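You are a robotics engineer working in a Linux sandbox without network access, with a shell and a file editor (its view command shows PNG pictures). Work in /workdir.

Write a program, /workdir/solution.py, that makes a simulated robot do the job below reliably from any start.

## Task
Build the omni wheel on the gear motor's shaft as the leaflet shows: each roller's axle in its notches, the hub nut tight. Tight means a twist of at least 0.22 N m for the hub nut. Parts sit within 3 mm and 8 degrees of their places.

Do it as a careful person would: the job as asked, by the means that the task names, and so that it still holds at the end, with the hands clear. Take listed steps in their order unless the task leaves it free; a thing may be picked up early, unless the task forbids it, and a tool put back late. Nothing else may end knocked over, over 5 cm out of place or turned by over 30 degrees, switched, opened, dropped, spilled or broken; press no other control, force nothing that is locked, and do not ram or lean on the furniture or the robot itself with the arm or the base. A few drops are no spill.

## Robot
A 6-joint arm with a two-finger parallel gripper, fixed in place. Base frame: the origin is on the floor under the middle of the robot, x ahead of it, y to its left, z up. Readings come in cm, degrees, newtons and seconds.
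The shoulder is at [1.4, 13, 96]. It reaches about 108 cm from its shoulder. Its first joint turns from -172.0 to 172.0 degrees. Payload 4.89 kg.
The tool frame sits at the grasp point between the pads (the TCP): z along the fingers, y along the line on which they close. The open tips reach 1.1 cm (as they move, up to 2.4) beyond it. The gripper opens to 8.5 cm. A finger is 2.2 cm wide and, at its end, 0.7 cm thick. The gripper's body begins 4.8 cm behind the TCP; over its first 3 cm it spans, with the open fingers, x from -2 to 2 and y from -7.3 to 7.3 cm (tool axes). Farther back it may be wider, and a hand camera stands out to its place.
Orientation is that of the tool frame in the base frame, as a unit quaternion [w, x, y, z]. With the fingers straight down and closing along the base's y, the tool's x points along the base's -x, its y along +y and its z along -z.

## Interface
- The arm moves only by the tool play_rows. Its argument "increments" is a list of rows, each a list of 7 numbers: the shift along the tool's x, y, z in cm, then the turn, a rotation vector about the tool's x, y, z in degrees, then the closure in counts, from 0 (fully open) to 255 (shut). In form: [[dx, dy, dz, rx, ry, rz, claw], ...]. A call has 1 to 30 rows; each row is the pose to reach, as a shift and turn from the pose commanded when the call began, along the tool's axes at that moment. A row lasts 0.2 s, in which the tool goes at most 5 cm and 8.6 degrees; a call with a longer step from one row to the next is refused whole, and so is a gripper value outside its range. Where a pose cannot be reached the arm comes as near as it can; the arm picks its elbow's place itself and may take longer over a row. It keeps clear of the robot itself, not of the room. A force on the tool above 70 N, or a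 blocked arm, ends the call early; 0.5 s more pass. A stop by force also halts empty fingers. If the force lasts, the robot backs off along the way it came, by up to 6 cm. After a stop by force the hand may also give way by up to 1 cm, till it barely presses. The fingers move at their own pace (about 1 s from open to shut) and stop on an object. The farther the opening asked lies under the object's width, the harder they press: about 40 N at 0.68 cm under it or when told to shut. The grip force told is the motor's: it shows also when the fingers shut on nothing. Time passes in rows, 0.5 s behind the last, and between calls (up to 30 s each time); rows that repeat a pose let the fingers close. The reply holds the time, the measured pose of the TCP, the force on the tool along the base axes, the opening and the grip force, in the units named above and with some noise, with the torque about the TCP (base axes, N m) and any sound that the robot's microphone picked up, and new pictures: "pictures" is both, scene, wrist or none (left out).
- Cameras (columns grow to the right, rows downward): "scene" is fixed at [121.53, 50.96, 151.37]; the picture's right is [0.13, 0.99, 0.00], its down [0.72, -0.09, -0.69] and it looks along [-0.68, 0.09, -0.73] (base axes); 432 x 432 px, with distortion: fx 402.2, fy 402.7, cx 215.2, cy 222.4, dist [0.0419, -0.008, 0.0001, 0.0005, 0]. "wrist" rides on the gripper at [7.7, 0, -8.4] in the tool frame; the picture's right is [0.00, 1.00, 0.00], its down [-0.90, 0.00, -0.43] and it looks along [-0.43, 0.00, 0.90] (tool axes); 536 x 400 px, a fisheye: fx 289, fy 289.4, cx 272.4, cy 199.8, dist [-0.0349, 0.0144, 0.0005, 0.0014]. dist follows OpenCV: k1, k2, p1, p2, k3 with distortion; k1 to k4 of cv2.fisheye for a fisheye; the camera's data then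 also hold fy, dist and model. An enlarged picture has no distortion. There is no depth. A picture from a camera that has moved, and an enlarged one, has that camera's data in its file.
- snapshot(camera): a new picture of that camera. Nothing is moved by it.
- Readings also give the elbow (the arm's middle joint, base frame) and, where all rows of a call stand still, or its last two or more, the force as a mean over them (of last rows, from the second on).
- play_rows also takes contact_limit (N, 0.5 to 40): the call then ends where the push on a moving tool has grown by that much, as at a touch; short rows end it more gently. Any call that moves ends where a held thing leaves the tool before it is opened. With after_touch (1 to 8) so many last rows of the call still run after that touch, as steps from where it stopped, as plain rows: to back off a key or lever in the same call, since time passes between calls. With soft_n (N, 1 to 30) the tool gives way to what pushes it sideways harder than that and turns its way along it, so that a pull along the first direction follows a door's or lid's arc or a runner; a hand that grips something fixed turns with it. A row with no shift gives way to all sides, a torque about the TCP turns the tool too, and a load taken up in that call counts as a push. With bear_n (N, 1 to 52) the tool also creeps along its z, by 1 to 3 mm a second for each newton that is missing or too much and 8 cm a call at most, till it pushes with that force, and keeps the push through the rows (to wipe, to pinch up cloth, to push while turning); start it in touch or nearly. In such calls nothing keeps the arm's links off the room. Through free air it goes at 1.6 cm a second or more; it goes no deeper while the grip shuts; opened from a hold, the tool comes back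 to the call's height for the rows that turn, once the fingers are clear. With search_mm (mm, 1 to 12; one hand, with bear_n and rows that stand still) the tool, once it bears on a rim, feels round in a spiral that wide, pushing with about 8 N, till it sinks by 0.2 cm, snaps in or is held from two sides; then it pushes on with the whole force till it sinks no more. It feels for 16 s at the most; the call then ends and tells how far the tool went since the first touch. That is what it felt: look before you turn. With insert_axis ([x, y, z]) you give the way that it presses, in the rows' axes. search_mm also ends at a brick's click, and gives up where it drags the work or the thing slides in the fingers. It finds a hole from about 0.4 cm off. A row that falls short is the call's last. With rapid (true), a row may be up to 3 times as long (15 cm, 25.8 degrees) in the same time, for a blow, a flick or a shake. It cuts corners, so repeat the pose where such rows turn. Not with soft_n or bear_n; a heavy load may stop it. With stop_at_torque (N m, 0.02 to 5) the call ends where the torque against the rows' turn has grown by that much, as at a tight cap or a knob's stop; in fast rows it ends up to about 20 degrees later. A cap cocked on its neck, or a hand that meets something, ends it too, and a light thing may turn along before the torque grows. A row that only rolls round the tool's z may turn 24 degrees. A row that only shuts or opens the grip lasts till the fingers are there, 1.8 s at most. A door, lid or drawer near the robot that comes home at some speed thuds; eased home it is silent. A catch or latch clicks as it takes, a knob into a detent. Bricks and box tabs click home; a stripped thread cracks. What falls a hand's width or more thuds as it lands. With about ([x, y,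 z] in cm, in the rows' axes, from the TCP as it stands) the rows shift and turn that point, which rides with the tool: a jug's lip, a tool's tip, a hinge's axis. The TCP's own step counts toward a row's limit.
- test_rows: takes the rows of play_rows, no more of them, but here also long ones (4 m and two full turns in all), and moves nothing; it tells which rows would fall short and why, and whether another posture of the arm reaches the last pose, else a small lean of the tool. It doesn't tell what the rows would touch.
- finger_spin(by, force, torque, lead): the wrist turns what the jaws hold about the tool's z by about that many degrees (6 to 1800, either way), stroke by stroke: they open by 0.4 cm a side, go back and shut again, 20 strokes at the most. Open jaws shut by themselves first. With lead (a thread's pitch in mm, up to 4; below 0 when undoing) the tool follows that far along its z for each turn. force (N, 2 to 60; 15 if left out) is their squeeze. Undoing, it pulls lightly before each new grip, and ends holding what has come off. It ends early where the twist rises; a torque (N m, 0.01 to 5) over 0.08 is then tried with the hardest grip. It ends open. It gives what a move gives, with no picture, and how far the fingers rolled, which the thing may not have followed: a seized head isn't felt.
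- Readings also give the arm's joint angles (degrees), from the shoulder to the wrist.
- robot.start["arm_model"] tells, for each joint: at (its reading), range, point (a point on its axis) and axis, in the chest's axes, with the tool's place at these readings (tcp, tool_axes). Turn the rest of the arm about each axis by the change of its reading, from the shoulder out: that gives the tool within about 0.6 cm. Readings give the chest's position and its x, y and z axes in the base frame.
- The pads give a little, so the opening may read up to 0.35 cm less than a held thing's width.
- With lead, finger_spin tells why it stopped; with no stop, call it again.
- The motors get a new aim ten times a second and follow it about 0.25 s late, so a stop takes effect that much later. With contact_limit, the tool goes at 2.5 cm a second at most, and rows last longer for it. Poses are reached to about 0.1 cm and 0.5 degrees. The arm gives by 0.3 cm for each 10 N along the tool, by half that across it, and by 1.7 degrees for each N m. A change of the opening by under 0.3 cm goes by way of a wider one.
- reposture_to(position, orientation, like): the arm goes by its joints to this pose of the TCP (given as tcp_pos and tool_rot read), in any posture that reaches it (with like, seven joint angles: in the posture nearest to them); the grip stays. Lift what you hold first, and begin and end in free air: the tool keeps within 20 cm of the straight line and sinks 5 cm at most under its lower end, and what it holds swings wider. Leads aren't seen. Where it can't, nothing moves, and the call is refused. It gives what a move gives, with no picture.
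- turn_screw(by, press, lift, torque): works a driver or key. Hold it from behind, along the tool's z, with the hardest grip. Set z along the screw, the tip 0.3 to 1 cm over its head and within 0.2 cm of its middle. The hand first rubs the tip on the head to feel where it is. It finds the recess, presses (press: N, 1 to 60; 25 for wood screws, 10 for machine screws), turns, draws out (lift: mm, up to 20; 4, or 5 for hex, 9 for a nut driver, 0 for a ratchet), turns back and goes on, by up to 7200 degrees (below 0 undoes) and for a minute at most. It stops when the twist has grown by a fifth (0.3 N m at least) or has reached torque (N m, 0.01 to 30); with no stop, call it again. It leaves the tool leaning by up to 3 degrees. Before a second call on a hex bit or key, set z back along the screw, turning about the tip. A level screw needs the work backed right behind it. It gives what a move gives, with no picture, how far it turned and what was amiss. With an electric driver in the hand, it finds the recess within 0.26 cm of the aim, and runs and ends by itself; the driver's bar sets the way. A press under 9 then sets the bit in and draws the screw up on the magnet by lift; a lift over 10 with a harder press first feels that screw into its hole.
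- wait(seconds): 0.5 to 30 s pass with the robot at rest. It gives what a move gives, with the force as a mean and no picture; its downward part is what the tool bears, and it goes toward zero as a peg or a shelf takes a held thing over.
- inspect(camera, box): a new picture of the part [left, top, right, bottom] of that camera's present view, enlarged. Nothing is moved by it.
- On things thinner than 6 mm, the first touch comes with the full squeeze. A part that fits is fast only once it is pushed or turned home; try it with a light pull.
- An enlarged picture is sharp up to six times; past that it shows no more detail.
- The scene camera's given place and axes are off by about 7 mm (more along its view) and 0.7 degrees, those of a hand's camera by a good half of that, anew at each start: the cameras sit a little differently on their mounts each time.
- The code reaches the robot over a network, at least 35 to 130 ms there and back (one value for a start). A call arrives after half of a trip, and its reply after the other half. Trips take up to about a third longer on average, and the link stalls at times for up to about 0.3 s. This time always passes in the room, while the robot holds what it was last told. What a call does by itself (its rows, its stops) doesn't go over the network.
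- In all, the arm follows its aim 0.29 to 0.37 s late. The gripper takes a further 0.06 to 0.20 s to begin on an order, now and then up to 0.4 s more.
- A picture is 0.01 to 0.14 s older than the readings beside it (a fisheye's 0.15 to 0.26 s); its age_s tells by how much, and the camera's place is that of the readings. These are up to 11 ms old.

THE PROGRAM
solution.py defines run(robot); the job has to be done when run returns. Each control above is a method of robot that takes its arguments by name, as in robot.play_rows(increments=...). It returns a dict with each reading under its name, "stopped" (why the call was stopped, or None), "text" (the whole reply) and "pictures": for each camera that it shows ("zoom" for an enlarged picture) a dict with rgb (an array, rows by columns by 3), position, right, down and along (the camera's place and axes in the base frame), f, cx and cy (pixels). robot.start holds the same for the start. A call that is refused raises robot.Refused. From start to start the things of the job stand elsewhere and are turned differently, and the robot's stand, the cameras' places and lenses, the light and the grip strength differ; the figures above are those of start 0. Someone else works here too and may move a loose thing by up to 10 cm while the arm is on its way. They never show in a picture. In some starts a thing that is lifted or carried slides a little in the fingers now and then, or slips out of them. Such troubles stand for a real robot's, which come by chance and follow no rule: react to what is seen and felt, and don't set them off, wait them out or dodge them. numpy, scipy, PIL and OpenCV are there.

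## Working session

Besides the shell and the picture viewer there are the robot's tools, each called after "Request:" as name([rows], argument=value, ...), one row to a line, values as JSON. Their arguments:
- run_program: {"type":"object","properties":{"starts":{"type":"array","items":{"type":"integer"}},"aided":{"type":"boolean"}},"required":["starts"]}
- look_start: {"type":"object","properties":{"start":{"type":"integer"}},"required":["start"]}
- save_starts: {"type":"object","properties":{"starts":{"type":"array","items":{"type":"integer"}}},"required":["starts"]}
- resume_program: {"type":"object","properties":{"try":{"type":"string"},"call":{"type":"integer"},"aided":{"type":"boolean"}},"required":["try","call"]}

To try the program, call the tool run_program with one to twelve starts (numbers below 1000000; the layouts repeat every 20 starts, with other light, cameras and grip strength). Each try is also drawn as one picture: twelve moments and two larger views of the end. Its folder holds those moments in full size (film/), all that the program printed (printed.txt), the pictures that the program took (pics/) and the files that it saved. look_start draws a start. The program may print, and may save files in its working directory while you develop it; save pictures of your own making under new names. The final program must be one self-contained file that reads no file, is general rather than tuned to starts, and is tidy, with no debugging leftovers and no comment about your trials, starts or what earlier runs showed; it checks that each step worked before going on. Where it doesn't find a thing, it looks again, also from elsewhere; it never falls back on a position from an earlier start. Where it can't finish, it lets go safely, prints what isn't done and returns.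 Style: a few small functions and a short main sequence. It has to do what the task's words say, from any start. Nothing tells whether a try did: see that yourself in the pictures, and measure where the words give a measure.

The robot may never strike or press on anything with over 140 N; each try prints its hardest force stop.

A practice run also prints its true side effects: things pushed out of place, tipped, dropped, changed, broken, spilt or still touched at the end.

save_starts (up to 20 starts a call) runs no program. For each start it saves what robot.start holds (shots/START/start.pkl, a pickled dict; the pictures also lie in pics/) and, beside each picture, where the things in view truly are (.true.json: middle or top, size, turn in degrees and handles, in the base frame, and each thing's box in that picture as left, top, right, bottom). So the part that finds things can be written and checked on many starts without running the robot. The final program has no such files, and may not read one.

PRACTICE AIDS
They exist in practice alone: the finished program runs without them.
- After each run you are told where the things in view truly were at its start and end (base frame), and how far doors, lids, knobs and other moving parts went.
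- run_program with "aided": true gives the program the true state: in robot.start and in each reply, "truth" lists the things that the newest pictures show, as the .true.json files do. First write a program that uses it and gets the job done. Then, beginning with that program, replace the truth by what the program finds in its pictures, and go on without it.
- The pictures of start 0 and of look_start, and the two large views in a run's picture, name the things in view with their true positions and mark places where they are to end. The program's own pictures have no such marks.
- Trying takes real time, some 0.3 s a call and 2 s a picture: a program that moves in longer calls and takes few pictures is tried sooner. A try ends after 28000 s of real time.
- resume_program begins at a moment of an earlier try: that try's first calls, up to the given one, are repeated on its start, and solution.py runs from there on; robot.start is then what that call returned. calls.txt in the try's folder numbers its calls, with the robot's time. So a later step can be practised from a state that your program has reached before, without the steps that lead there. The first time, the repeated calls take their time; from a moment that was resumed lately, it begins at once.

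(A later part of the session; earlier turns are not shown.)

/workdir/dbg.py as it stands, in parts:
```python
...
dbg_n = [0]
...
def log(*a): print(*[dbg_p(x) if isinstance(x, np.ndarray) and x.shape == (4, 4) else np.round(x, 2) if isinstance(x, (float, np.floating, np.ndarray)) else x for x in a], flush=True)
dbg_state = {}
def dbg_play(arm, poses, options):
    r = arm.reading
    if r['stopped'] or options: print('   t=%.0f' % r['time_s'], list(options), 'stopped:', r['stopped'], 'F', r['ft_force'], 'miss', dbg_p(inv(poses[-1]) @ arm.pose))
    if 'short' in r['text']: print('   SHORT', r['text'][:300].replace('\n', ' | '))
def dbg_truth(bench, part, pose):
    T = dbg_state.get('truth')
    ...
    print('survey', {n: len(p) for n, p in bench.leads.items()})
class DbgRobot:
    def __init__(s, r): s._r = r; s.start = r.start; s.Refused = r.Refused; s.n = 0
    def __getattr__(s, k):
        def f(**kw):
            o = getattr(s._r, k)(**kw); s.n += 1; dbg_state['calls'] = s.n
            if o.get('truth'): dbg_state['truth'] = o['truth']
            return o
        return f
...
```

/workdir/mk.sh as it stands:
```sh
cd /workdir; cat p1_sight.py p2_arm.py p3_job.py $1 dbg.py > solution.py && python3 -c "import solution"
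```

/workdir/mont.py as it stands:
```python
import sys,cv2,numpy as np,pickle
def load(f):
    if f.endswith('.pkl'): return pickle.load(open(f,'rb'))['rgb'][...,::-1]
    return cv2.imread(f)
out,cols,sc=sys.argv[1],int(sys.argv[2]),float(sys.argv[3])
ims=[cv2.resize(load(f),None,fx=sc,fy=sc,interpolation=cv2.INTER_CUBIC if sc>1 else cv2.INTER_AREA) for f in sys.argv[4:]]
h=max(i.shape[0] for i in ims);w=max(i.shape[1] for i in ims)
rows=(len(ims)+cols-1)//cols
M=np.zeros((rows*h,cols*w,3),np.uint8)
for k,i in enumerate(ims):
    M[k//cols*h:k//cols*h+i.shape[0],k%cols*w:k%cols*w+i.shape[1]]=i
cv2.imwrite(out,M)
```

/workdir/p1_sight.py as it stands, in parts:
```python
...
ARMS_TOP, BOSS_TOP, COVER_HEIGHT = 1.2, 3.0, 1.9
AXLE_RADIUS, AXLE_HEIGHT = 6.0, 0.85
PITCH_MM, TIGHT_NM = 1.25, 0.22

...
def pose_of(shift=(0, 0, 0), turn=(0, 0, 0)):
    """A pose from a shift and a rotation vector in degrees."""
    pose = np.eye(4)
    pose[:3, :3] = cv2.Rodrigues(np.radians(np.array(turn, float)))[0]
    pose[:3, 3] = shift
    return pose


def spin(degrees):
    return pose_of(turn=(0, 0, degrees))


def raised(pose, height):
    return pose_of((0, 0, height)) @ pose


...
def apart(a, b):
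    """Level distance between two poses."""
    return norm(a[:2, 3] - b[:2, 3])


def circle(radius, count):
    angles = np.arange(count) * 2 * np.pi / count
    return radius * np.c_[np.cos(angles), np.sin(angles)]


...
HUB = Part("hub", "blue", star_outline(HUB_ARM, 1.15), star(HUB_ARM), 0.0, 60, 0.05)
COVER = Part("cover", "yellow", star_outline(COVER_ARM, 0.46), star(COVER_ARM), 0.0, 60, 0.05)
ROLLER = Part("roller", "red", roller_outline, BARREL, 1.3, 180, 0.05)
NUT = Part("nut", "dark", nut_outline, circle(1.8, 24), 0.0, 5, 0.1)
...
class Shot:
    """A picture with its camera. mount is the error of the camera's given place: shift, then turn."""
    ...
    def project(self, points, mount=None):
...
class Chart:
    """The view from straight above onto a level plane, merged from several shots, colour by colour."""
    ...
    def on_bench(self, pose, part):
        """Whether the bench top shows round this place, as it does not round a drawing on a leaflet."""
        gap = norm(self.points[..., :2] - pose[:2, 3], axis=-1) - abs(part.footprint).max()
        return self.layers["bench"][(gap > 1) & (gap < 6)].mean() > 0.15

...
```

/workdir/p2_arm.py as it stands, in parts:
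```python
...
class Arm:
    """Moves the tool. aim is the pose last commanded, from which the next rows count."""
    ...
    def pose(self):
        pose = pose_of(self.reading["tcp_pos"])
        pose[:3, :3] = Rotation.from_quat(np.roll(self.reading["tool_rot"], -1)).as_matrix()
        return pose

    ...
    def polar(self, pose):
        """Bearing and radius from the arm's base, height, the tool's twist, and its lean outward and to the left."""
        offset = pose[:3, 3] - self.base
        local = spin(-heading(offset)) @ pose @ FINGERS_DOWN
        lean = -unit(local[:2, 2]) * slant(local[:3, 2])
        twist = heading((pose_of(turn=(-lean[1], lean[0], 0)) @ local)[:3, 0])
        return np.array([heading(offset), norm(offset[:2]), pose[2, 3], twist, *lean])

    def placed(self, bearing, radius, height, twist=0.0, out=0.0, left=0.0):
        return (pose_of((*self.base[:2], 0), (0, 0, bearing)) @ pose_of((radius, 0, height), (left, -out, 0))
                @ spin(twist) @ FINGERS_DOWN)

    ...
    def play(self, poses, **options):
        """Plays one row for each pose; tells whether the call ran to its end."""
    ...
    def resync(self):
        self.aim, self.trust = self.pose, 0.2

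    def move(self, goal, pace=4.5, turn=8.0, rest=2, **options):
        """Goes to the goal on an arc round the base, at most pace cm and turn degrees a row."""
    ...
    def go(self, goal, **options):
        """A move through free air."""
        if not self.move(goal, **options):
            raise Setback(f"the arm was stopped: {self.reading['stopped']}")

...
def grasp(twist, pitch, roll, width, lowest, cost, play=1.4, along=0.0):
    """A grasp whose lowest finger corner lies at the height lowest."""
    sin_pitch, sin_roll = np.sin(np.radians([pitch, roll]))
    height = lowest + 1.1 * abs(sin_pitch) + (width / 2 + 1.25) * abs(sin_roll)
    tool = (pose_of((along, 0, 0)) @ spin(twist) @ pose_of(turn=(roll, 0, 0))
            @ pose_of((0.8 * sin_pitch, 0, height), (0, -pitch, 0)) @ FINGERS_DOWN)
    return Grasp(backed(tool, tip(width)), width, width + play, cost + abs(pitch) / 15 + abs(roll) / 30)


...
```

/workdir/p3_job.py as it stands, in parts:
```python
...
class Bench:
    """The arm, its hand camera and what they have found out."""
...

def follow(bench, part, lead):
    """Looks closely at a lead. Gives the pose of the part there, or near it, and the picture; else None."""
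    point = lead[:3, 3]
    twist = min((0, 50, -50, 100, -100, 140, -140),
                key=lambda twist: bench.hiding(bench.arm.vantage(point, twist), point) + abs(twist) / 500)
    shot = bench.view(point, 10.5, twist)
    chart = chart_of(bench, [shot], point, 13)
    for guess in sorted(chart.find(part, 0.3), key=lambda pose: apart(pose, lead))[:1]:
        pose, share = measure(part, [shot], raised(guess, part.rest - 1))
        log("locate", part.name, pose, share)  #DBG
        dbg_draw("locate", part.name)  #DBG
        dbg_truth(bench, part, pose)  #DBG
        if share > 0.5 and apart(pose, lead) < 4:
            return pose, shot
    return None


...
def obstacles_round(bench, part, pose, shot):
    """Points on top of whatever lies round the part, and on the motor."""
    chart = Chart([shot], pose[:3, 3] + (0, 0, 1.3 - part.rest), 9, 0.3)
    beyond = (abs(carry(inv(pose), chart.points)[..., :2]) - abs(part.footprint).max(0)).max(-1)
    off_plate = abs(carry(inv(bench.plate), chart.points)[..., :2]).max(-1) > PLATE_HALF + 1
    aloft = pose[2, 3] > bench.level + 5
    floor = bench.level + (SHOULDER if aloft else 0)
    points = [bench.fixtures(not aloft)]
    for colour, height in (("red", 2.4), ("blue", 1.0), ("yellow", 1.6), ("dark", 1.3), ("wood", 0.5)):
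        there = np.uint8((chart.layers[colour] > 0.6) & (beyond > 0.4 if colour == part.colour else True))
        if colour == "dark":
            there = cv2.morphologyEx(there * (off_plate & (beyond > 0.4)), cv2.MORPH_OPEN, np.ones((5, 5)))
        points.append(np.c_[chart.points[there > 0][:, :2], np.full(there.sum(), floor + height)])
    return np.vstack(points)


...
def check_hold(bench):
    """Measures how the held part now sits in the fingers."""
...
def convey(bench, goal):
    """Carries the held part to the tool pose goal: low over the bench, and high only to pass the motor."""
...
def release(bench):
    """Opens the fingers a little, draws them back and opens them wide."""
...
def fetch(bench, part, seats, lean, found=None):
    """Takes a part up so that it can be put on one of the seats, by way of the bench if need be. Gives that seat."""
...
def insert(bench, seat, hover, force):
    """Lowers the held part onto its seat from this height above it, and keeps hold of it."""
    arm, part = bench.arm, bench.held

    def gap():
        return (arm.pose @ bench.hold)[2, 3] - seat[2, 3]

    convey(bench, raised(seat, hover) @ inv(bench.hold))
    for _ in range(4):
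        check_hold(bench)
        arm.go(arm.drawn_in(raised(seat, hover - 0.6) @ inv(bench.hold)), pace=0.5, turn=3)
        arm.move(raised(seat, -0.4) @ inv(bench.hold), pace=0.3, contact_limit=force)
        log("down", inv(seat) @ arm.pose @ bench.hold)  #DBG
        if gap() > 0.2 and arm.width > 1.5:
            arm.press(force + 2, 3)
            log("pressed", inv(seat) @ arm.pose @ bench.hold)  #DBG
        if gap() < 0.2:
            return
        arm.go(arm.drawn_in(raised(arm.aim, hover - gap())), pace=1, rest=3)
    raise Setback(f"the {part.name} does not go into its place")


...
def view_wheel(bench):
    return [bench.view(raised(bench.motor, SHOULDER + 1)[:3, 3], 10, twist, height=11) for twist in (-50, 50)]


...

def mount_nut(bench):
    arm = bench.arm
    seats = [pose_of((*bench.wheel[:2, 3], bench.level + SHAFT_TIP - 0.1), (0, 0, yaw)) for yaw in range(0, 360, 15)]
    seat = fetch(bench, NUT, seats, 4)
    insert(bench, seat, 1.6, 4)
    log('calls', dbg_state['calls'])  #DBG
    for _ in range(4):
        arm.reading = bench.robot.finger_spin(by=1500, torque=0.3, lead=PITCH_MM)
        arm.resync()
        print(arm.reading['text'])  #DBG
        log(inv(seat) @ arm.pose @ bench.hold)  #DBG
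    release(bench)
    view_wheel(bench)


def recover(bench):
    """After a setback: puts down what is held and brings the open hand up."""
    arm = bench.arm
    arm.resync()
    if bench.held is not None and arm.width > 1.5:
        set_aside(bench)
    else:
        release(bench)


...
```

```bash
cd /workdir && python3 - <<'E'
s=open('p3_job.py').read()
def rep(a,b):
    global s
    assert s.count(a)==1,(s.count(a),a)
    s=s.replace(a,b)
rep('''def follow(bench, part, lead):''','''def follow(bench, part, lead, again=True):''')
rep('''        if share > 0.5 and apart(pose, lead) < 4:
            return pose, shot
''','''        if apart(pose, lead) > 3:
            return follow(bench, part, guess, False) if again and bench.chart.on_bench(guess, part) else None
        if share > 0.5 and abs(pose[2, 0]) < 0.7:
            return pose, shot
''')
rep('''        there = np.uint8((chart.layers[colour] > 0.6) & (beyond > 0.4 if colour == part.colour else True))
        if colour == "dark":
            there = cv2.morphologyEx(there * (off_plate & (beyond > 0.4)), cv2.MORPH_OPEN, np.ones((5, 5)))
        points.append(np.c_[chart.points[there > 0][:, :2], np.full(there.sum(), floor + height)])
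''','''        there = (chart.layers[colour] > 0.6) & (beyond > 0.4) & (off_plate | (colour != "dark"))
        there = cv2.morphologyEx(np.uint8(there), cv2.MORPH_OPEN, np.ones((5, 5) if colour == "dark" else (3, 3))) > 0
        points.append(np.c_[chart.points[there][:, :2], np.full(there.sum(), floor + height)])
    dbg_obstacles(shot, points)  #DBG
''')
rep('''    convey(bench, raised(seat, hover) @ inv(bench.hold))
''','''    convey(bench, raised(seat, hover) @ inv(bench.hold))
    dbg_save(bench, seat)  #DBG
''')
a=s.index('def mount_nut'); b=s.index('def recover')
s=s[:a]+'''def mount_nut(bench):
    arm = bench.arm
    tight = pose_of((*bench.wheel[:2, 3], bench.wheel[2, 3] + ARMS_TOP + COVER_HEIGHT))
    seat = fetch(bench, NUT, [raised(tight, THREAD) @ spin(yaw) for yaw in range(0, 360, 15)], 4)
    insert(bench, seat, 2.4, 4)
    arm.go(arm.placed(*arm.polar(arm.aim)[:3], 140, *arm.polar(arm.aim)[4:]))
    arm.play([arm.aim @ spin(10 * k) for k in range(1, 16)], bear_n=6)
    arm.play([arm.aim @ spin(10 * k) for k in range(1, 13)], bear_n=6)
    log('started', inv(tight) @ arm.pose @ bench.hold)  #DBG
    for _ in range(5):
        arm.reading = bench.robot.finger_spin(by=900, torque=0.3, lead=PITCH_MM)
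        arm.resync()
        log('spun', inv(tight) @ arm.pose @ bench.hold, arm.reading['stopped'], arm.reading['text'].split('\\n')[-3:])  #DBG
        if arm.reading["stopped"]:
            break
    release(bench)
    view_wheel(bench)


'''+s[b:]
open('p3_job.py','w').write(s)
s=open('p1_sight.py').read()
rep('AXLE_RADIUS, AXLE_HEIGHT = 6.0, 0.85\nPITCH_MM, TIGHT_NM = 1.25, 0.22','AXLE_RADIUS, AXLE_HEIGHT = 6.0, 0.78\nTHREAD, PITCH_MM, TIGHT_NM = 0.7, 1.25, 0.22')
open('p1_sight.py','w').write(s)
s=open('p2_arm.py').read()
rep('abs(roll) / 30','abs(roll) / 15')
open('p2_arm.py','w').write(s)
s=open('dbg.py').read()
rep('class DbgRobot:','''def dbg_obstacles(shot, points):
    im = shot.picture['rgb'][..., ::-1].copy()
    for P, c in zip(points, ((255, 255, 255), (0, 255, 0), (0, 255, 255), (255, 0, 0), (255, 0, 255), (0, 0, 0))):
        if len(P):
            for u in np.clip(shot.project(P), -1e3, 1e4): cv2.circle(im, tuple(int(v) for v in np.round(u)), 1, c, -1)
    dbg_n[0] += 1; cv2.imwrite('dbg/%03d_obst.jpg' % dbg_n[0], im)
def dbg_save(bench, extra=None):
    import pickle
    d = {k: v for k, v in vars(bench).items() if k not in ('robot', 'arm', 'lens', 'chart', 'held')}
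    d.update(held=bench.held and bench.held.name, aim=bench.arm.aim, claw=bench.arm.claw, trust=bench.arm.trust, base=bench.arm.base, lens=bench.lens.picture, extra=extra,
             chart=bench.chart and dict(points=bench.chart.points.astype('f4'), step=bench.chart.step, layers={'bench': bench.chart.layers['bench']}))
    pickle.dump(d, open('state%d.pk' % dbg_state['calls'], 'wb')); print('saved', dbg_state['calls'], d['held'])
def dbg_load(robot, path):
    import pickle, os
    os.makedirs('dbg', exist_ok=True)
    d = pickle.load(open(path, 'rb')); b = Bench.__new__(Bench); robot.start['arm_model'] = {'point': [[6., 0, 0]]}
    b.__dict__.update(d); b.robot = robot; b.arm = Arm(robot); b.arm.aim, b.arm.claw, b.arm.trust, b.arm.base = d['aim'], d['claw'], d['trust'], d['base']
    b.lens = Shot(d['lens'], b.colour, b.mount); b.chart = Chart.__new__(Chart); b.chart.__dict__.update(d['chart'])
    b.held = {p.name: p for p in (HUB, COVER, ROLLER, NUT)}.get(d['held']); dbg_state['calls'] = robot.n = int(path.split('state')[-1][:-3])
    return b, d['extra']
class DbgRobot:''')
rep("r['stopped'], 'F'","(r['stopped'] or '').replace('stopped in ', '')[:42], 'F'")
open('dbg.py','w').write(s)
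E
sh mk.sh
```

```text
(no output)
```

Request:
run_program(starts=[0,17,13], aided=true)

```text
start 0: the program ran to its end; ended at 738 s after 367 calls; force stops 0; side effects: none; picture: runs/012_start0/film.png
truly, at the start (base frame, cm): notched hub middle [37.0, 71.1, 75.5], turned -128.0 degrees; hub cover middle [72.7, 74.7, 74.9], turned -103.0 degrees; roller middle [52.5, 59.0, 75.3], turned -148.0 degrees; roller middle [43.8, 48.7, 76.1], turned -30.0 degrees; roller middle [27.2, 52.4, 75.3], turned -21.0 degrees; roller middle [75.6, 62.0, 75.3], turned -54.0 degrees; roller middle [56.6, 74.0, 75.3], turned -42.0 degrees; roller middle [85.2, 51.3, 75.3], turned 52.0 degrees; hub nut middle [72.1, 47.1, 74.8], turned -109.0 degrees
truly, at the end (base frame, cm): notched hub middle [53.0, 66.8, 83.1], turned 180.0 degrees; hub cover middle [53.0, 66.8, 83.7], turned -120.0 degrees; roller middle [47.0, 66.8, 82.4], turned 180.0 degrees; roller middle [49.9, 61.7, 82.4], turned -120.0 degrees; roller middle [58.9, 66.7, 82.4], turned 0.0 degrees; roller middle [56.0, 71.9, 82.4], turned -121.0 degrees; roller middle [50.1, 72.0, 82.4], turned -60.0 degrees; roller middle [56.0, 61.6, 82.4], turned 119.0 degrees; hub nut middle [53.0, 66.8, 85.5], turned -112.0 degrees; roller board middle [49.7, 52.2, 74.5], turned 4.0 degrees; leaflet middle [54.5, 98.1, 87.3], turned 10.0 degrees; laser scanner middle [19.5, 72.8, 75.9], turned 0.0 degrees; thumb nut middle [18.5, 63.8, 74.8], turned -90.0 degrees; thumb nut middle [18.5, 57.8, 74.8], turned -90.0 degrees; thumb nut middle [18.5, 51.8, 74.8], turned -90.0 degrees
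0.82
      truth err [-0.05 -0.01 -0.13] yaw -0.8 tilt 3
seated? roller [-0.08 0.02 -0.02 | 0.6 -0.7 -0.0] 0.98
      truth err [ 0.   -0.   -0.13] yaw -0.8 tilt 15
seated? roller [-0.01 0.01 -0.02 | 0.3 -0.7 -0.0] 0.85
      truth err [-0.02  0.03 -0.12] yaw -0.8 tilt 15
STEP mount_cover 303
locate cover [72.70 74.69 73.93 | 46.5 0.1 0.1] 0.9
      truth err [ 0.   -0.01 -0.02] yaw -0.5 tilt 0
grasp 2.01 [-0.69 -0.18 3.20 | 15.0 -30.0 0.0] 5.7 2.8
close [72.68 74.68 73.98 | 46.5 0.3 0.2] 0.82
      truth err [-0.01 -0.02  0.03] yaw -0.5 tilt 0
   t=492 ['contact_limit'] stopped:  F [0.3, -0.2, 0.6] miss [-0.06 0.03 -0.09 | -0.1 0.0 0.0]
gripped 4.39 [-0.06 0.03 -0.11 | -0.1 0.0 0.0]
saved 319 cover
hold [0.08 0.08 -0.03 | 0.0 -0.0 -0.1] 0.56
      truth err [-0.02  0.07 -0.11] yaw 0.2 tilt 0
   t=509 ['contact_limit'] stopped: row 17: the force on the tool changed by a F [1.5, 0.5, 1.9] miss [-0.21 -0.02 -0.39 | -0.1 -0.1 -0.2]
down [-0.00 -0.01 0.05 | 0.2 -0.1 0.1]
seated? cover [-0.06 -0.04 0.03 | 0.0 0.0 -0.1] 0.93
      truth err [-0.02  0.05 -0.17] yaw -0.8 tilt 0
STEP mount_nut 332
locate nut [71.96 47.06 74.20 | 0.0 0.1 0.2] 1.0
      truth err [-0.14 -0.04  0.2 ] yaw -1.0 tilt 0
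grasp 0.0 [0.00 0.00 2.62 | 30.0 0.0 0.0] 5.0 1.3
close [72.02 47.09 74.04 | 0.0 0.1 0.3] 1.0
      truth err [-0.08 -0.01  0.04] yaw -1.0 tilt 0
   t=537 ['contact_limit'] stopped:  F [-0.7, 0.4, 0.3] miss [-0.08 0.00 -0.02 | -0.0 0.1 -0.2]
gripped 3.62 [-0.08 0.00 -0.04 | -0.0 0.1 -0.2]
saved 348 nut
hold [0.12 0.12 -0.24 | -0.0 0.9 -1.3] 0.78
      truth err [ 0.04  0.14 -0.21] yaw -1.1 tilt 0
   t=551 ['contact_limit'] stopped: row 9: the force on the tool changed by as F [0.7, 0.6, 1.5] miss [-0.09 -0.01 -0.37 | 0.1 0.0 -0.4]
down [0.07 0.04 -0.03 | -0.1 0.2 0.3]
   t=560 ['bear_n'] stopped:  F [2.4, 1.3, 3.5] miss [-0.10 -0.03 0.10 | -0.1 -0.6 0.6]
   t=563 ['bear_n'] stopped:  F [0.0, 0.1, 5.4] miss [-0.09 -0.04 0.08 | 0.2 0.2 0.5]
started [0.09 -0.17 0.50 | -104.5 2.3 -1.2]
spun [0.13 -0.15 0.35 | -104.1 2.6 -0.7] None ['chest axes: [[1.0, 0.0, 0.0], [0.0, 1.0, 0.0], [0.0, 0.0, 1.0]]', 'fingers rolled: 900.0', 'strokes: 6']
spun [0.20 -0.10 0.23 | -103.5 3.1 0.0] None ['chest axes: [[1.0, 0.0, 0.0], [0.0, 1.0, 0.0], [0.0, 0.0, 1.0]]', 'fingers rolled: 900.0', 'strokes: 6']
spun [0.16 0.14 0.20 | 20.3 -1.7 -0.8] the twist at the wrist rose to the torque asked for ['fingers rolled: 105.0', 'strokes: 3', 'stopped: the twist at the wrist rose to the torque asked for']

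start 17: the program ran to its end; ended at 766 s after 382 calls; force stops 0; side effects: none; picture: runs/012_start17/film.png
truly, at the start (base frame, cm): notched hub middle [80.6, 14.6, 75.5], turned -56.0 degrees; hub cover middle [109.3, -23.9, 74.9], turned -45.0 degrees; roller middle [66.7, 9.4, 75.3], turned 36.0 degrees; roller middle [56.2, 6.7, 75.3], turned 44.0 degrees; roller middle [69.2, -10.1, 75.3], turned 37.0 degrees; roller middle [80.9, -7.5, 75.9], turned -49.0 degrees; roller middle [92.6, 1.1, 75.9], turned -113.0 degrees; roller middle [90.8, -25.0, 75.3], turned 44.0 degrees; hub nut middle [102.4, -7.8, 74.8], turned 42.0 degrees; roller board middle [75.3, -8.1, 74.5], turned -45.0 degrees
truly, at the end (base frame, cm): notched hub middle [88.3, -0.8, 83.1], turned -105.0 degrees; hub cover middle [88.2, -0.8, 83.7], turned -45.0 degrees; roller middle [82.4, -2.3, 82.4], turned -165.0 degrees; roller middle [94.0, 0.7, 82.4], turned 15.0 degrees; roller middle [86.7, -6.6, 82.4], turned 75.0 degrees; roller middle [84.1, 3.5, 82.4], turned -45.0 degrees; roller middle [89.8, 5.0, 82.4], turned -105.0 degrees; roller middle [92.5, -5.1, 82.4], turned 135.0 degrees; hub nut middle [88.2, -0.8, 85.5], turned 160.0 degrees; roller board middle [75.3, -8.1, 74.5], turned -45.0 degrees; leaflet middle [109.4, 19.1, 87.3], turned -54.0 degrees; laser scanner middle [68.8, 27.1, 75.9], turned -45.0 degrees; thumb nut middle [61.7, 21.4, 74.8], turned -135.0 degrees; thumb nut middle [57.5, 17.2, 74.8], turned -135.0 degrees; thumb nut middle [53.2, 13.0, 74.8], turned -135.0 degrees
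-1.46 0.07 -1.37 | 0.1 0.1 0.1]
down [0.01 -0.00 1.60 | -0.2 0.1 0.1]
   t=506 ['bear_n', 'search_mm', 'insert_axis'] stopped: row 5: it sank and bears again, or is held F [0.7, 0.7, 1.4] miss [1.14 -0.09 1.40 | -0.9 -0.5 0.8]
pressed [0.05 -0.27 -0.19 | -0.1 0.8 -1.0]
seated? cover [0.01 0.03 0.03 | 2.0 -0.1 -0.0] 0.84
      truth err [ 0.06 -0.02 -0.12] yaw -2.2 tilt 0
STEP mount_nut 321
locate nut [102.51 -7.74 73.74 | 0.0 1.0 0.2] 0.86
      truth err [ 0.13  0.06 -0.26] yaw -2.0 tilt 0
grasp 2.08 [-0.54 -0.54 2.86 | 45.0 -30.0 0.0] 5.0 0.68
close [102.39 -7.72 73.95 | -0.0 1.6 -0.6] 0.88
      truth err [ 0.01  0.09 -0.05] yaw -2.0 tilt 0
   t=535 ['contact_limit'] stopped:  F [-0.4, 0.4, 0.5] miss [-0.03 -0.00 -0.05 | -0.1 0.1 -0.2]
gripped 3.6 [-0.04 -0.00 -0.06 | -0.1 0.1 -0.2]
hold [0.06 0.12 -0.05 | -0.0 -1.5 0.6] 0.82
      truth err [ 0.07  0.18 -0.1 ] yaw -2.1 tilt 2
   t=550 ['contact_limit'] stopped: row 8: the force on the tool changed by as F [-0.2, 0.1, 0.6] miss [-0.19 0.11 -0.41 | -0.2 0.2 0.1]
aside [68.14 17.16 73.96 | 21.0 0.0 0.0] [-0.09 0.03 -0.05 | 0.1 -0.0 -0.3]
locate nut [67.99 16.98 74.16 | -0.0 -0.2 0.0] 1.0
      truth err [-0.01 -0.02  0.16] yaw 2.0 tilt 0
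grasp 0.0 [0.00 0.00 2.62 | 15.0 0.0 0.0] 5.0 2.49
close [68.08 17.01 73.87 | 0.0 0.2 0.0] 1.0
      truth err [ 0.08  0.01 -0.13] yaw 2.0 tilt 0
   t=571 ['contact_limit'] stopped:  F [0.1, 0.2, -0.3] miss [0.05 0.01 0.07 | -0.1 0.2 0.1]
gripped 3.59 [0.05 0.01 0.05 | -0.1 0.2 0.1]
saved 363 nut
hold [0.03 0.04 -0.06 | -0.0 0.5 -1.2] 0.77
      truth err [ 0.09  0.05 -0.18] yaw 1.9 tilt 0
   t=585 ['contact_limit'] stopped: row 9: the force on the tool changed by as F [0.2, -0.1, -1.0] miss [-0.05 0.05 -0.39 | -0.1 0.0 -0.0]
down [0.03 0.05 -0.01 | 0.1 0.0 -0.0]
   t=594 ['bear_n'] stopped:  F [1.6, 0.6, 4.6] miss [-0.02 -0.00 0.24 | 0.2 -0.5 0.6]
   t=597 ['bear_n'] stopped:  F [1.6, 1.1, 5.6] miss [0.01 0.01 0.06 | 0.0 0.5 0.1]
started [-0.03 -0.07 0.46 | -145.9 1.9 -1.0]
spun [-0.01 -0.05 0.24 | -145.6 1.8 -0.8] None ['chest axes: [[1.0, 0.0, 0.0], [0.0, 1.0, 0.0], [0.0, 0.0, 1.0]]', 'fingers rolled: 900.0', 'strokes: 6']
spun [-0.07 -0.13 -0.05 | -145.4 1.6 -0.3] None ['chest axes: [[1.0, 0.0, 0.0], [0.0, 1.0, 0.0], [0.0, 0.0, 1.0]]', 'fingers rolled: 900.0', 'strokes: 6']
spun [0.07 -0.06 0.04 | -55.5 -0.4 -0.5] the twist at the wrist rose to the torque asked for ['fingers rolled: 123.0', 'strokes: 3', 'stopped: the twist at the wrist rose to the torque asked for']

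start 13: the program ran to its end; ended at 723 s after 379 calls; force stops 0; side effects: none; picture: runs/012_start13/film.png
truly, at the start (base frame, cm): notched hub middle [72.4, -38.2, 75.5], turned 93.0 degrees; hub cover middle [45.9, -73.4, 74.9], turned 50.0 degrees; roller middle [54.2, -47.9, 75.9], turned 93.0 degrees; roller middle [55.7, -24.6, 75.3], turned -18.0 degrees; roller middle [51.5, -26.8, 75.3], turned -90.0 degrees; roller middle [52.4, -58.6, 75.3], turned -98.0 degrees; roller middle [60.2, -54.9, 75.9], turned 158.0 degrees; roller middle [43.6, -49.9, 76.1], turned 49.0 degrees; hub nut middle [32.1, -69.1, 74.8], turned -20.0 degrees; thumb nut middle [73.0, -14.4, 74.8], turned 135.0 degrees; roller board middle [52.1, -35.8, 74.5], turned -135.0 degrees
truly, at the end (base frame, cm): notched hub middle [59.2, -49.3, 83.1], turned 104.0 degrees; hub cover middle [59.2, -49.3, 83.7], turned 45.0 degrees; roller middle [55.0, -53.6, 82.4], turned 44.0 degrees; roller middle [57.7, -43.5, 82.4], turned 104.0 degrees; roller middle [53.5, -47.7, 82.4], turned 165.0 degrees; roller middle [60.7, -55.2, 82.4], turned -76.0 degrees; roller middle [63.5, -45.1, 82.4], turned -136.0 degrees; roller middle [65.0, -51.0, 82.4], turned -16.0 degrees; hub nut middle [59.3, -49.4, 85.5], turned -9.0 degrees; roller board middle [52.1, -35.8, 74.5], turned -135.0 degrees; leaflet middle [81.9, -71.5, 87.3], turned -121.0 degrees; laser scanner middle [87.2, -29.9, 75.9], turned -135.0 degrees; thumb nut middle [81.5, -22.8, 74.8], turned 135.0 degrees; thumb nut middle [77.3, -18.6, 74.8], turned 135.0 degrees; thumb nut middle [73.0, -14.4, 74.8], turned 135.0 degrees
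 truth err [ 0.06 -0.04 -0.01] yaw 0.3 tilt 15
STEP mount_cover 313
locate cover [45.91 -73.42 74.00 | 20.0 -0.1 0.1] 0.98
      truth err [ 0.01 -0.02  0.05] yaw -0.0 tilt 0
grasp 0.0 [0.00 0.00 2.95 | -75.0 0.0 0.0] 5.7 10.35
close [45.91 -73.43 74.00 | 20.0 -0.0 0.0] 0.92
      truth err [ 0.01 -0.03  0.05] yaw -0.0 tilt 0
   t=481 ['contact_limit'] stopped:  F [0.3, -0.1, -0.7] miss [-0.02 -0.04 0.11 | -0.1 -0.3 0.2]
gripped 4.38 [-0.03 -0.04 0.09 | -0.1 -0.4 0.1]
saved 329 cover
hold [-0.07 -0.03 0.04 | 0.0 -0.1 0.1] 0.65
      truth err [-0.04 -0.08  0.01] yaw -0.5 tilt 0
   t=497 ['contact_limit'] stopped: row 16: the force on the tool changed by a F [-0.7, -0.8, 0.1] miss [0.01 -0.06 -0.44 | -0.2 -0.2 -0.1]
down [-0.06 -0.01 0.04 | 0.2 -0.1 -0.1]
seated? cover [-0.02 0.02 0.02 | 0.2 0.1 -0.1] 0.9
      truth err [ 0.04 -0.06 -0.06] yaw -0.7 tilt 0
STEP mount_nut 342
locate nut [32.14 -69.25 74.08 | 0.0 -0.3 -0.7] 0.93
      truth err [ 0.04 -0.14  0.08] yaw 0.0 tilt 0
grasp 0.0 [0.00 0.00 2.62 | -75.0 0.0 0.0] 5.0 16.96
close [32.11 -69.23 73.89 | -0.0 -0.1 -0.6] 0.77
      truth err [ 0.01 -0.12 -0.11] yaw -0.0 tilt 0
   t=524 ['contact_limit'] stopped:  F [0.2, 0.4, 0.1] miss [0.14 -0.15 -0.04 | 0.0 -0.1 0.0]
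gripped 3.52 [0.14 -0.15 -0.06 | 0.0 -0.1 0.0]
saved 359 nut
hold [-0.18 -0.11 -0.01 | 0.0 0.2 1.2] 0.76
      truth err [ 0.11 -0.15 -0.18] yaw -0.1 tilt 0
   t=538 ['contact_limit'] stopped: row 7: the force on the tool changed by as F [1.1, -0.4, -0.5] miss [0.02 -0.07 -0.99 | 0.1 -0.2 -0.1]
down [-0.07 0.02 0.59 | -0.1 -0.2 -0.1]
   t=542 ['bear_n', 'search_mm', 'insert_axis'] stopped: row 5: it sank and bears again, or is held F [0.7, -0.3, 0.3] miss [-0.17 0.00 0.67 | 0.0 0.0 -0.0]
pressed [-0.02 -0.16 -0.08 | -0.1 -0.2 -0.1]
   t=550 ['bear_n'] stopped:  F [5.8, -6.2, 4.4] miss [-0.31 -0.11 0.11 | -1.2 -0.9 0.2]
   t=553 ['bear_n'] stopped:  F [-2.8, -1.7, 6.1] miss [-0.20 -0.14 0.06 | -0.1 -0.7 1.0]
started [-0.32 -0.01 0.38 | -96.8 -0.5 1.8]
spun [-0.15 0.03 0.14 | -97.3 -0.7 2.2] None ['chest axes: [[1.0, 0.0, 0.0], [0.0, 1.0, 0.0], [0.0, 0.0, 1.0]]', 'fingers rolled: 900.0', 'strokes: 6']
spun [-0.05 0.04 -0.05 | -97.7 -0.7 2.0] None ['chest axes: [[1.0, 0.0, 0.0], [0.0, 1.0, 0.0], [0.0, 0.0, 1.0]]', 'fingers rolled: 900.0', 'strokes: 6']
spun [0.01 -0.19 -0.15 | 5.4 0.0 -0.4] the twist at the wrist rose to the torque asked for ['fingers rolled: 105.0', 'strokes: 3', 'stopped: the twist at the wrist rose to the torque asked for']
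```

```bash
cd /workdir && cp solution.py sol_v1_dbg.py && python3 - <<'E'
s=open('dbg.py').read()
s=s.replace("dbg_state = {}\n","""dbg_state = {}
import builtins
def print(*a, **k):
    with open('log.txt', 'a') as f: builtins.print(*a, file=f)
    if str(a[0]).startswith(('Not done', 'SETBACK', 'Done')): builtins.print(*a)
""")
open('dbg.py','w').write(s)
E
for s in 0 17 13; do echo == $s; grep "^grasp\|^down\|^pressed\|SETB\|SHORT\|^saved\|^hex\|^aside" runs/012_start$s/printed.txt | cut -c1-70 | awk '{printf "%s%s", $0, ($1=="down"||$1=="aside"||$1=="hex")?"\n":"  "}' ; done; ls runs/012_start0
```

```text
== 0
hex 29.87 [54.91 81.69]
grasp 0.68 [0.00 0.38 1.79 | 0.0 0.0 -12.0] 3.8 1.63  aside [30.20 81.87 75.21 | 65.3 0.0 0.0] [0.08 -0.01 0.04 | 0.0 -0.1 -
grasp 0.38 [0.00 0.00 1.40 | 180.0 0.0 0.0] 3.8 0.5  aside [30.20 60.37 75.21 | 137.5 0.0 0.0] [-0.01 -0.07 -0.04 | -0.0 0.
grasp 0.01 [0.00 0.00 3.85 | 60.0 0.0 0.0] 4.0 6.34  SETBACK mount_hub the hub is not where it was 87  grasp 0.26 [0.00 0.00 3.85 | 60.0 0.0 0.0] 4.0 3.12  saved 111 hub  down [0.03 -0.04 -0.02 | 0.2 -0.1 -0.0]
grasp 0.14 [0.00 0.00 1.40 | 0.0 0.0 0.0] 3.8 1.42  saved 144 roller  down [0.03 -0.01 -0.05 | -0.0 -0.0 -0.0]
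grasp 0.0 [0.00 0.00 1.40 | 0.0 0.0 0.0] 3.8 6.34  saved 173 roller  down [-0.04 -0.12 0.36 | -0.2 -0.1 -0.1]
pressed [0.02 -0.00 -0.10 | 1.3 0.5 -0.6]  grasp 0.83 [0.00 0.38 1.79 | 180.0 0.0 12.0] 3.8 17.59  saved 203 roller  down [-0.08 0.04 -0.13 | -0.0 0.3 0.0]
grasp 0.0 [0.00 0.00 1.40 | 0.0 0.0 0.0] 3.8 0.71  saved 232 roller  down [-0.07 0.07 -0.11 | -0.3 -0.2 0.2]
grasp 0.67 [-0.28 0.00 1.56 | 0.0 -10.0 0.0] 3.8 1.63  saved 261 roller  down [0.00 0.02 -0.03 | -0.3 -0.0 -0.3]
grasp 0.44 [0.00 0.00 1.40 | 0.0 0.0 0.0] 3.8 0.4  saved 290 roller  down [-0.01 0.03 -0.12 | 0.1 -0.3 -0.2]
grasp 2.01 [-0.69 -0.18 3.20 | 15.0 -30.0 0.0] 5.7 2.8  saved 319 cover  down [-0.00 -0.01 0.05 | 0.2 -0.1 0.1]
grasp 0.0 [0.00 0.00 2.62 | 30.0 0.0 0.0] 5.0 1.3  saved 348 nut  down [0.07 0.04 -0.03 | -0.1 0.2 0.3]
== 17
hex 0.88 [-0.43 82.45]
grasp 0.73 [-0.28 0.00 1.56 | 0.0 -10.0 0.0] 3.8 0.56  aside [74.39 4.91 75.26 | 49.6 0.0 0.0] [-0.11 0.07 0.11 | -0.0 -0.1 -
grasp 1.38 [-0.50 -0.38 1.79 | 180.0 0.0 -12.0] 3.8 0.53  aside [84.64 26.41 75.26 | 174.2 0.0 0.0] [-0.08 -0.12 0.06 | -0.0 0.1
grasp 0.02 [0.00 0.00 3.85 | 0.0 0.0 0.0] 4.0 6.63  saved 97 hub  down [-0.00 0.05 4.28 | -0.2 -0.1 -0.3]
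pressed [-0.13 -0.20 -0.05 | -0.2 -0.1 0.2]  grasp 0.02 [0.00 0.00 1.40 | 180.0 0.0 0.0] 3.8 5.34  saved 131 roller  down [-0.06 -0.02 0.28 | -0.3 -0.1 -0.0]
pressed [-0.02 0.04 -0.09 | -2.3 0.1 0.1]  grasp 0.73 [-0.28 0.00 1.56 | 0.0 -10.0 0.0] 3.8 0.72  saved 161 roller  down [-0.06 0.00 0.32 | 0.1 -0.3 -0.1]
pressed [0.22 0.06 0.01 | -0.4 0.2 0.4]  grasp 0.74 [0.00 0.38 1.79 | 180.0 0.0 12.0] 3.8 0.49  saved 191 roller  down [0.07 -0.04 0.02 | -0.0 -0.2 0.0]
grasp 0.03 [0.00 0.00 1.40 | 180.0 0.0 0.0] 3.8 3.63  saved 220 roller  down [0.00 -0.01 -0.12 | -0.1 0.0 -0.1]
grasp 0.8 [-0.00 -0.38 1.79 | 180.0 0.0 -12.0] 3.8 0.49  saved 249 roller  down [0.03 -0.03 -0.02 | 0.2 0.0 -0.2]
grasp 0.09 [0.00 0.00 1.40 | 180.0 0.0 0.0] 3.8 4.3  saved 278 roller  down [0.00 -0.04 -0.07 | -0.0 0.1 -0.0]
grasp 3.0 [-0.51 0.87 3.07 | -60.0 -45.0 -0.0] 5.7 3.47  saved 307 cover  down [0.01 -0.00 1.60 | -0.2 0.1 0.1]
pressed [0.05 -0.27 -0.19 | -0.1 0.8 -1.0]  grasp 2.08 [-0.54 -0.54 2.86 | 45.0 -30.0 0.0] 5.0 0.68  aside [68.14 17.16 73.96 | 21.0 0.0 0.0] [-0.09 0.03 -0.05 | 0.1 -0.0 
grasp 0.0 [0.00 0.00 2.62 | 15.0 0.0 0.0] 5.0 2.49  saved 363 nut  down [0.03 0.05 -0.01 | 0.1 0.0 -0.0]
== 13
hex -29.48 [-42.82  72.62]
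grasp 0.06 [0.00 0.00 1.40 | 180.0 0.0 0.0] 3.8 1.9  aside [56.43 -65.69 75.29 | 171.0 0.0 0.0] [-0.02 -0.01 -0.01 | -0.0 -
grasp 0.9 [-0.00 -0.38 1.79 | 180.0 0.0 -12.0] 3.8 0.8  aside [74.18 -52.19 75.29 | 75.5 0.0 0.0] [0.07 0.27 0.03 | -0.1 -0.0 
grasp 0.74 [-0.28 0.00 1.56 | 0.0 -10.0 0.0] 3.8 0.82  aside [43.93 -57.69 75.29 | -7.9 0.0 0.0] [0.04 0.08 0.01 | 0.1 -0.1 -
grasp 0.02 [0.00 0.00 3.85 | -60.0 0.0 0.0] 4.0 6.81  saved 120 hub  down [-0.04 -0.03 -0.00 | -0.2 0.1 -0.2]
grasp 0.07 [0.00 0.00 1.40 | 180.0 0.0 0.0] 3.8 1.37  saved 154 roller  down [-0.13 0.04 -0.15 | 0.0 0.3 -0.0]
grasp 1.35 [0.00 0.00 1.40 | 180.0 0.0 0.0] 3.8 0.3  saved 183 roller  down [-0.01 -0.06 -0.17 | 0.0 0.1 -0.1]
grasp 0.06 [0.00 0.00 1.40 | 180.0 0.0 0.0] 3.8 2.14  saved 212 roller  down [-0.03 -0.02 0.01 | -0.0 0.1 -0.2]
grasp 1.55 [0.28 0.41 1.94 | 177.9 -9.8 12.2] 3.8 0.57  saved 241 roller  down [0.07 -0.02 -0.12 | -0.2 0.1 -0.1]
grasp 0.71 [0.00 0.38 1.79 | 0.0 0.0 -12.0] 3.8 0.61  saved 270 roller  down [-0.15 -0.01 -0.03 | -0.1 0.1 -0.1]
grasp 1.35 [0.28 0.41 1.94 | 177.9 -9.8 12.2] 3.8 0.53  saved 299 roller  down [0.07 -0.02 0.37 | 0.1 -0.2 0.1]
pressed [-0.01 0.11 -0.02 | -0.7 0.1 -0.4]  grasp 0.0 [0.00 0.00 2.95 | -75.0 0.0 0.0] 5.7 10.35  saved 329 cover  down [-0.06 -0.01 0.04 | 0.2 -0.1 -0.1]
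grasp 0.0 [0.00 0.00 2.62 | -75.0 0.0 0.0] 5.0 16.96  saved 359 nut  down [-0.07 0.02 0.59 | -0.1 -0.2 -0.1]
pressed [-0.02 -0.16 -0.08 | -0.1 -0.2 -0.1]  calls.txt
dbg
film
film.png
pics
printed.txt
solution.py
state111.pk
state144.pk
state173.pk
state203.pk
state232.pk
state261.pk
state290.pk
state319.pk
state348.pk
```

```bash
cd /workdir && grep -B3 -A3 "^plate" runs/012_start17/printed.txt; grep "seated? hub" runs/012_start*/printed.txt | cut -c1-100; ls runs/012_start17/pics | head -40 | tr '\n' ' '; python3 mont.py v/a.png 2 0.9 runs/012_start17/dbg/*plate.jpg runs/012_start17/pics/$(ls runs/012_start17/pics | grep zoom.png | sed -n 8p) runs/012_start13/dbg/*plate.jpg runs/012_start13/pics/$(ls runs/012_start13/pics | grep zoom.png | sed -n 8p)
```

```text
      truth err [ 0.04  0.06 -0.04] yaw 0.3 tilt 0
STEP find_motor 16
survey {'motor': 1, 'hub': 1, 'cover': 1, 'roller': 7, 'nut': 1}
plate [88.46 -0.63 73.96 | 45.0 0.0 0.0] 0.44
hex 0.88 [-0.43 82.45]
STEP clear_motor 35
locate roller [81.00 -7.48 75.66 | 40.7 24.9 0.0] 0.96
runs/012_start0/printed.txt:seated? hub [-0.00 -0.01 -0.01 | 0.2 0.1 -0.0] 0.96
runs/012_start0/printed.txt:seated? hub [0.01 -0.02 -0.01 | -0.0 -0.1 0.0] 0.96
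runs/012_start0/printed.txt:seated? hub [0.03 0.05 0.02 | -0.5 -0.6 0.3] 0.95
runs/012_start0/printed.txt:seated? hub [-0.01 -0.02 0.02 | 0.4 -0.2 -0.5] 0.94
runs/012_start0/printed.txt:seated? hub [-0.01 0.03 -0.02 | -0.1 0.5 0.3] 0.94
runs/012_start0/printed.txt:seated? hub [-0.01 -0.05 -0.01 | -0.1 0.5 -0.3] 0.92
runs/012_start0/printed.txt:seated? hub [0.03 -0.01 0.01 | 0.1 -0.1 -0.0] 0.92
runs/012_start0/printed.txt:seated? hub [-0.02 0.05 -0.03 | -0.5 0.1 0.1] 0.92
runs/012_start13/printed.txt:seated? hub [-0.03 0.01 -0.02 | -0.2 0.1 0.2] 0.96
runs/012_start13/printed.txt:seated? hub [-0.01 0.01 0.02 | -0.0 -0.0 -0.1] 0.94
runs/012_start13/printed.txt:seated? hub [0.04 -0.01 0.01 | -0.1 -0.6 0.6] 0.94
runs/012_start13/printed.txt:seated? hub [0.01 0.01 -0.03 | 0.0 0.8 -0.4] 0.84
runs/012_start13/printed.txt:seated? hub [-0.01 0.02 0.06 | -0.1 -0.1 0.8] 0.89
runs/012_start13/printed.txt:seated? hub [0.01 -0.05 -0.06 | 0.0 -0.1 -1.0] 0.91
runs/012_start13/printed.txt:seated? hub [0.01 0.01 0.02 | -0.6 -0.0 0.1] 0.91
runs/012_start13/printed.txt:seated? hub [-0.04 0.02 -0.02 | 0.0 -0.0 0.1] 0.85
runs/012_start17/printed.txt:seated? hub [-0.10 -0.22 -0.01 | -0.2 -0.1 -0.1] 0.96
runs/012_start17/printed.txt:seated? hub [-0.02 -0.00 0.00 | -0.0 0.1 -0.0] 0.96
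runs/012_start17/printed.txt:seated? hub [0.01 -0.04 0.00 | -0.9 -0.2 -0.8] 0.96
runs/012_start17/printed.txt:seated? hub [-0.01 0.03 -0.01 | -1.3 -0.2 0.4] 0.96
runs/012_start17/printed.txt:seated? hub [-0.02 -0.00 0.03 | -0.6 0.1 0.2] 0.96
runs/012_start17/printed.txt:seated? hub [0.02 0.01 -0.04 | 0.0 0.2 0.2] 0.96
runs/012_start17/printed.txt:seated? hub [-0.00 0.01 0.02 | -0.2 0.0 -0.1] 0.96
runs/012_start17/printed.txt:seated? hub [-0.02 -0.01 -0.01 | 0.1 -0.0 -0.0] 0.95
000_scene.json 000_scene.png 000_wrist.json 000_wrist.png 001_scene.json 001_scene.png 005_wrist.json 005_wrist.png 007_zoom.json 007_zoom.png 011_zoom.json 011_zoom.png 013_zoom.json 013_zoom.png 017_zoom.json 017_zoom.png 020_zoom.json 020_zoom.png 022_wrist.json 022_wrist.png 025_wrist.json 025_wrist.png 027_wrist.json 027_wrist.png 030_wrist.json 030_wrist.png 032_wrist.json 032_wrist.png 035_wrist.json 035_wrist.png 038_zoom.json 038_zoom.png 042_zoom.json 042_zoom.png 044_zoom.json 044_zoom.png 047_zoom.json 047_zoom.png 050_zoom.json 050_zoom.png 
```

View /workdir/v/a.png

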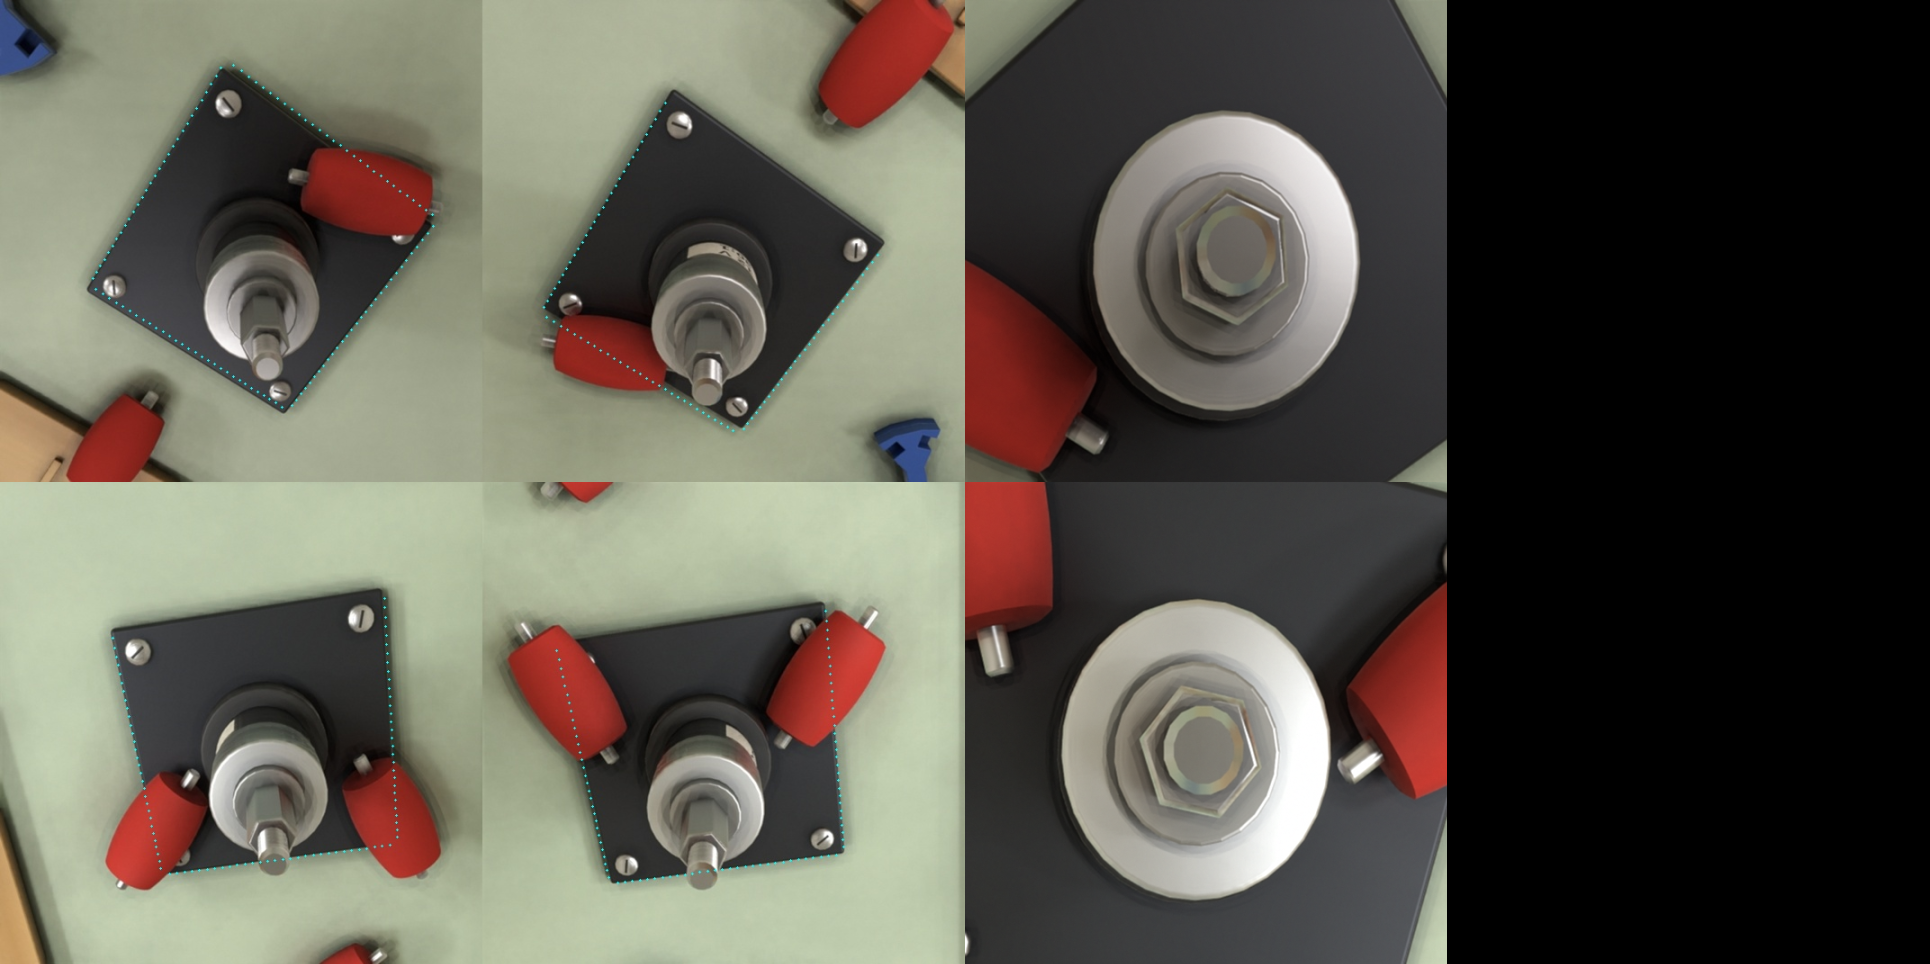

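```bash
cd /workdir && cat > x2.py <<'E'

def run(robot):
    bench, seat = dbg_load(robot, '/workdir/runs/012_start0/state144.pk'); arm = bench.arm
    check_hold(bench)
    sg = np.sign((inv(seat) @ bench.wheel)[1, 3]) * -1
    for dy in (0, -0.15, 0.15, 0.3):
        for dx in (0, -0.1, 0.1, -0.2, 0.2, -0.3, 0.3):
            s = seat @ pose_of((dx, sg * dy, 0))
            arm.go(raised(s, 2.6) @ inv(bench.hold), pace=1, rest=1)
            arm.go(raised(s, 2.0) @ inv(bench.hold), pace=.5)
            arm.move(raised(s, -0.4) @ inv(bench.hold), pace=0.3, contact_limit=3)
            o = inv(seat) @ arm.pose @ bench.hold
            log('probe', dx, dy, 'axial %.2f outward %.2f gap %.2f' % (o[0, 3], sg * o[1, 3], o[2, 3]))
            arm.go(raised(arm.aim, 2.6 - o[2, 3]), pace=1)
        check_hold(bench)
E
sh mk.sh x2.py
```

```text
(no output)
```

Request:
resume_program(try="012_start0", call=144, aided=true)

```text
start 0: the program ran to its end; ended at 402 s after 117 calls; force stops 0; side effects: ow roller0 is still touched; picture: runs/013_start0/film.png
truly, at the start (base frame, cm): notched hub middle [37.0, 71.1, 75.5], turned -128.0 degrees; hub cover middle [72.7, 74.7, 74.9], turned -103.0 degrees; roller middle [52.5, 59.0, 75.3], turned -148.0 degrees; roller middle [43.8, 48.7, 76.1], turned -30.0 degrees; roller middle [27.2, 52.4, 75.3], turned -21.0 degrees; roller middle [75.6, 62.0, 75.3], turned -54.0 degrees; roller middle [56.6, 74.0, 75.3], turned -42.0 degrees; roller middle [85.2, 51.3, 75.3], turned 52.0 degrees; hub nut middle [72.1, 47.1, 74.8], turned -109.0 degrees
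truly, at the end (base frame, cm): notched hub middle [53.0, 66.8, 83.1], turned -180.0 degrees; hub cover middle [72.7, 74.7, 74.9], turned -103.0 degrees; roller middle [46.6, 67.1, 85.0], turned -180.0 degrees; roller middle [43.8, 48.7, 76.1], turned -30.0 degrees; roller middle [27.2, 52.4, 75.3], turned -21.0 degrees; roller middle [75.6, 62.0, 75.3], turned -54.0 degrees; roller middle [30.1, 82.0, 75.3], turned -24.0 degrees; roller middle [85.2, 51.3, 75.3], turned 52.0 degrees; hub nut middle [72.1, 47.1, 74.8], turned -109.0 degrees; roller board middle [49.6, 52.2, 74.5], turned 4.0 degrees; laser scanner middle [19.5, 72.8, 75.9], turned 0.0 degrees; thumb nut middle [18.5, 63.8, 74.8], turned -90.0 degrees; leaflet middle [54.5, 98.1, 87.3], turned 10.0 degrees; thumb nut middle [18.5, 57.8, 74.8], turned -90.0 degrees; thumb nut middle [18.5, 51.8, 74.8], turned -90.0 degrees; stop cap middle [9.5, 57.8, 75.2], turned 0.0 degrees
```

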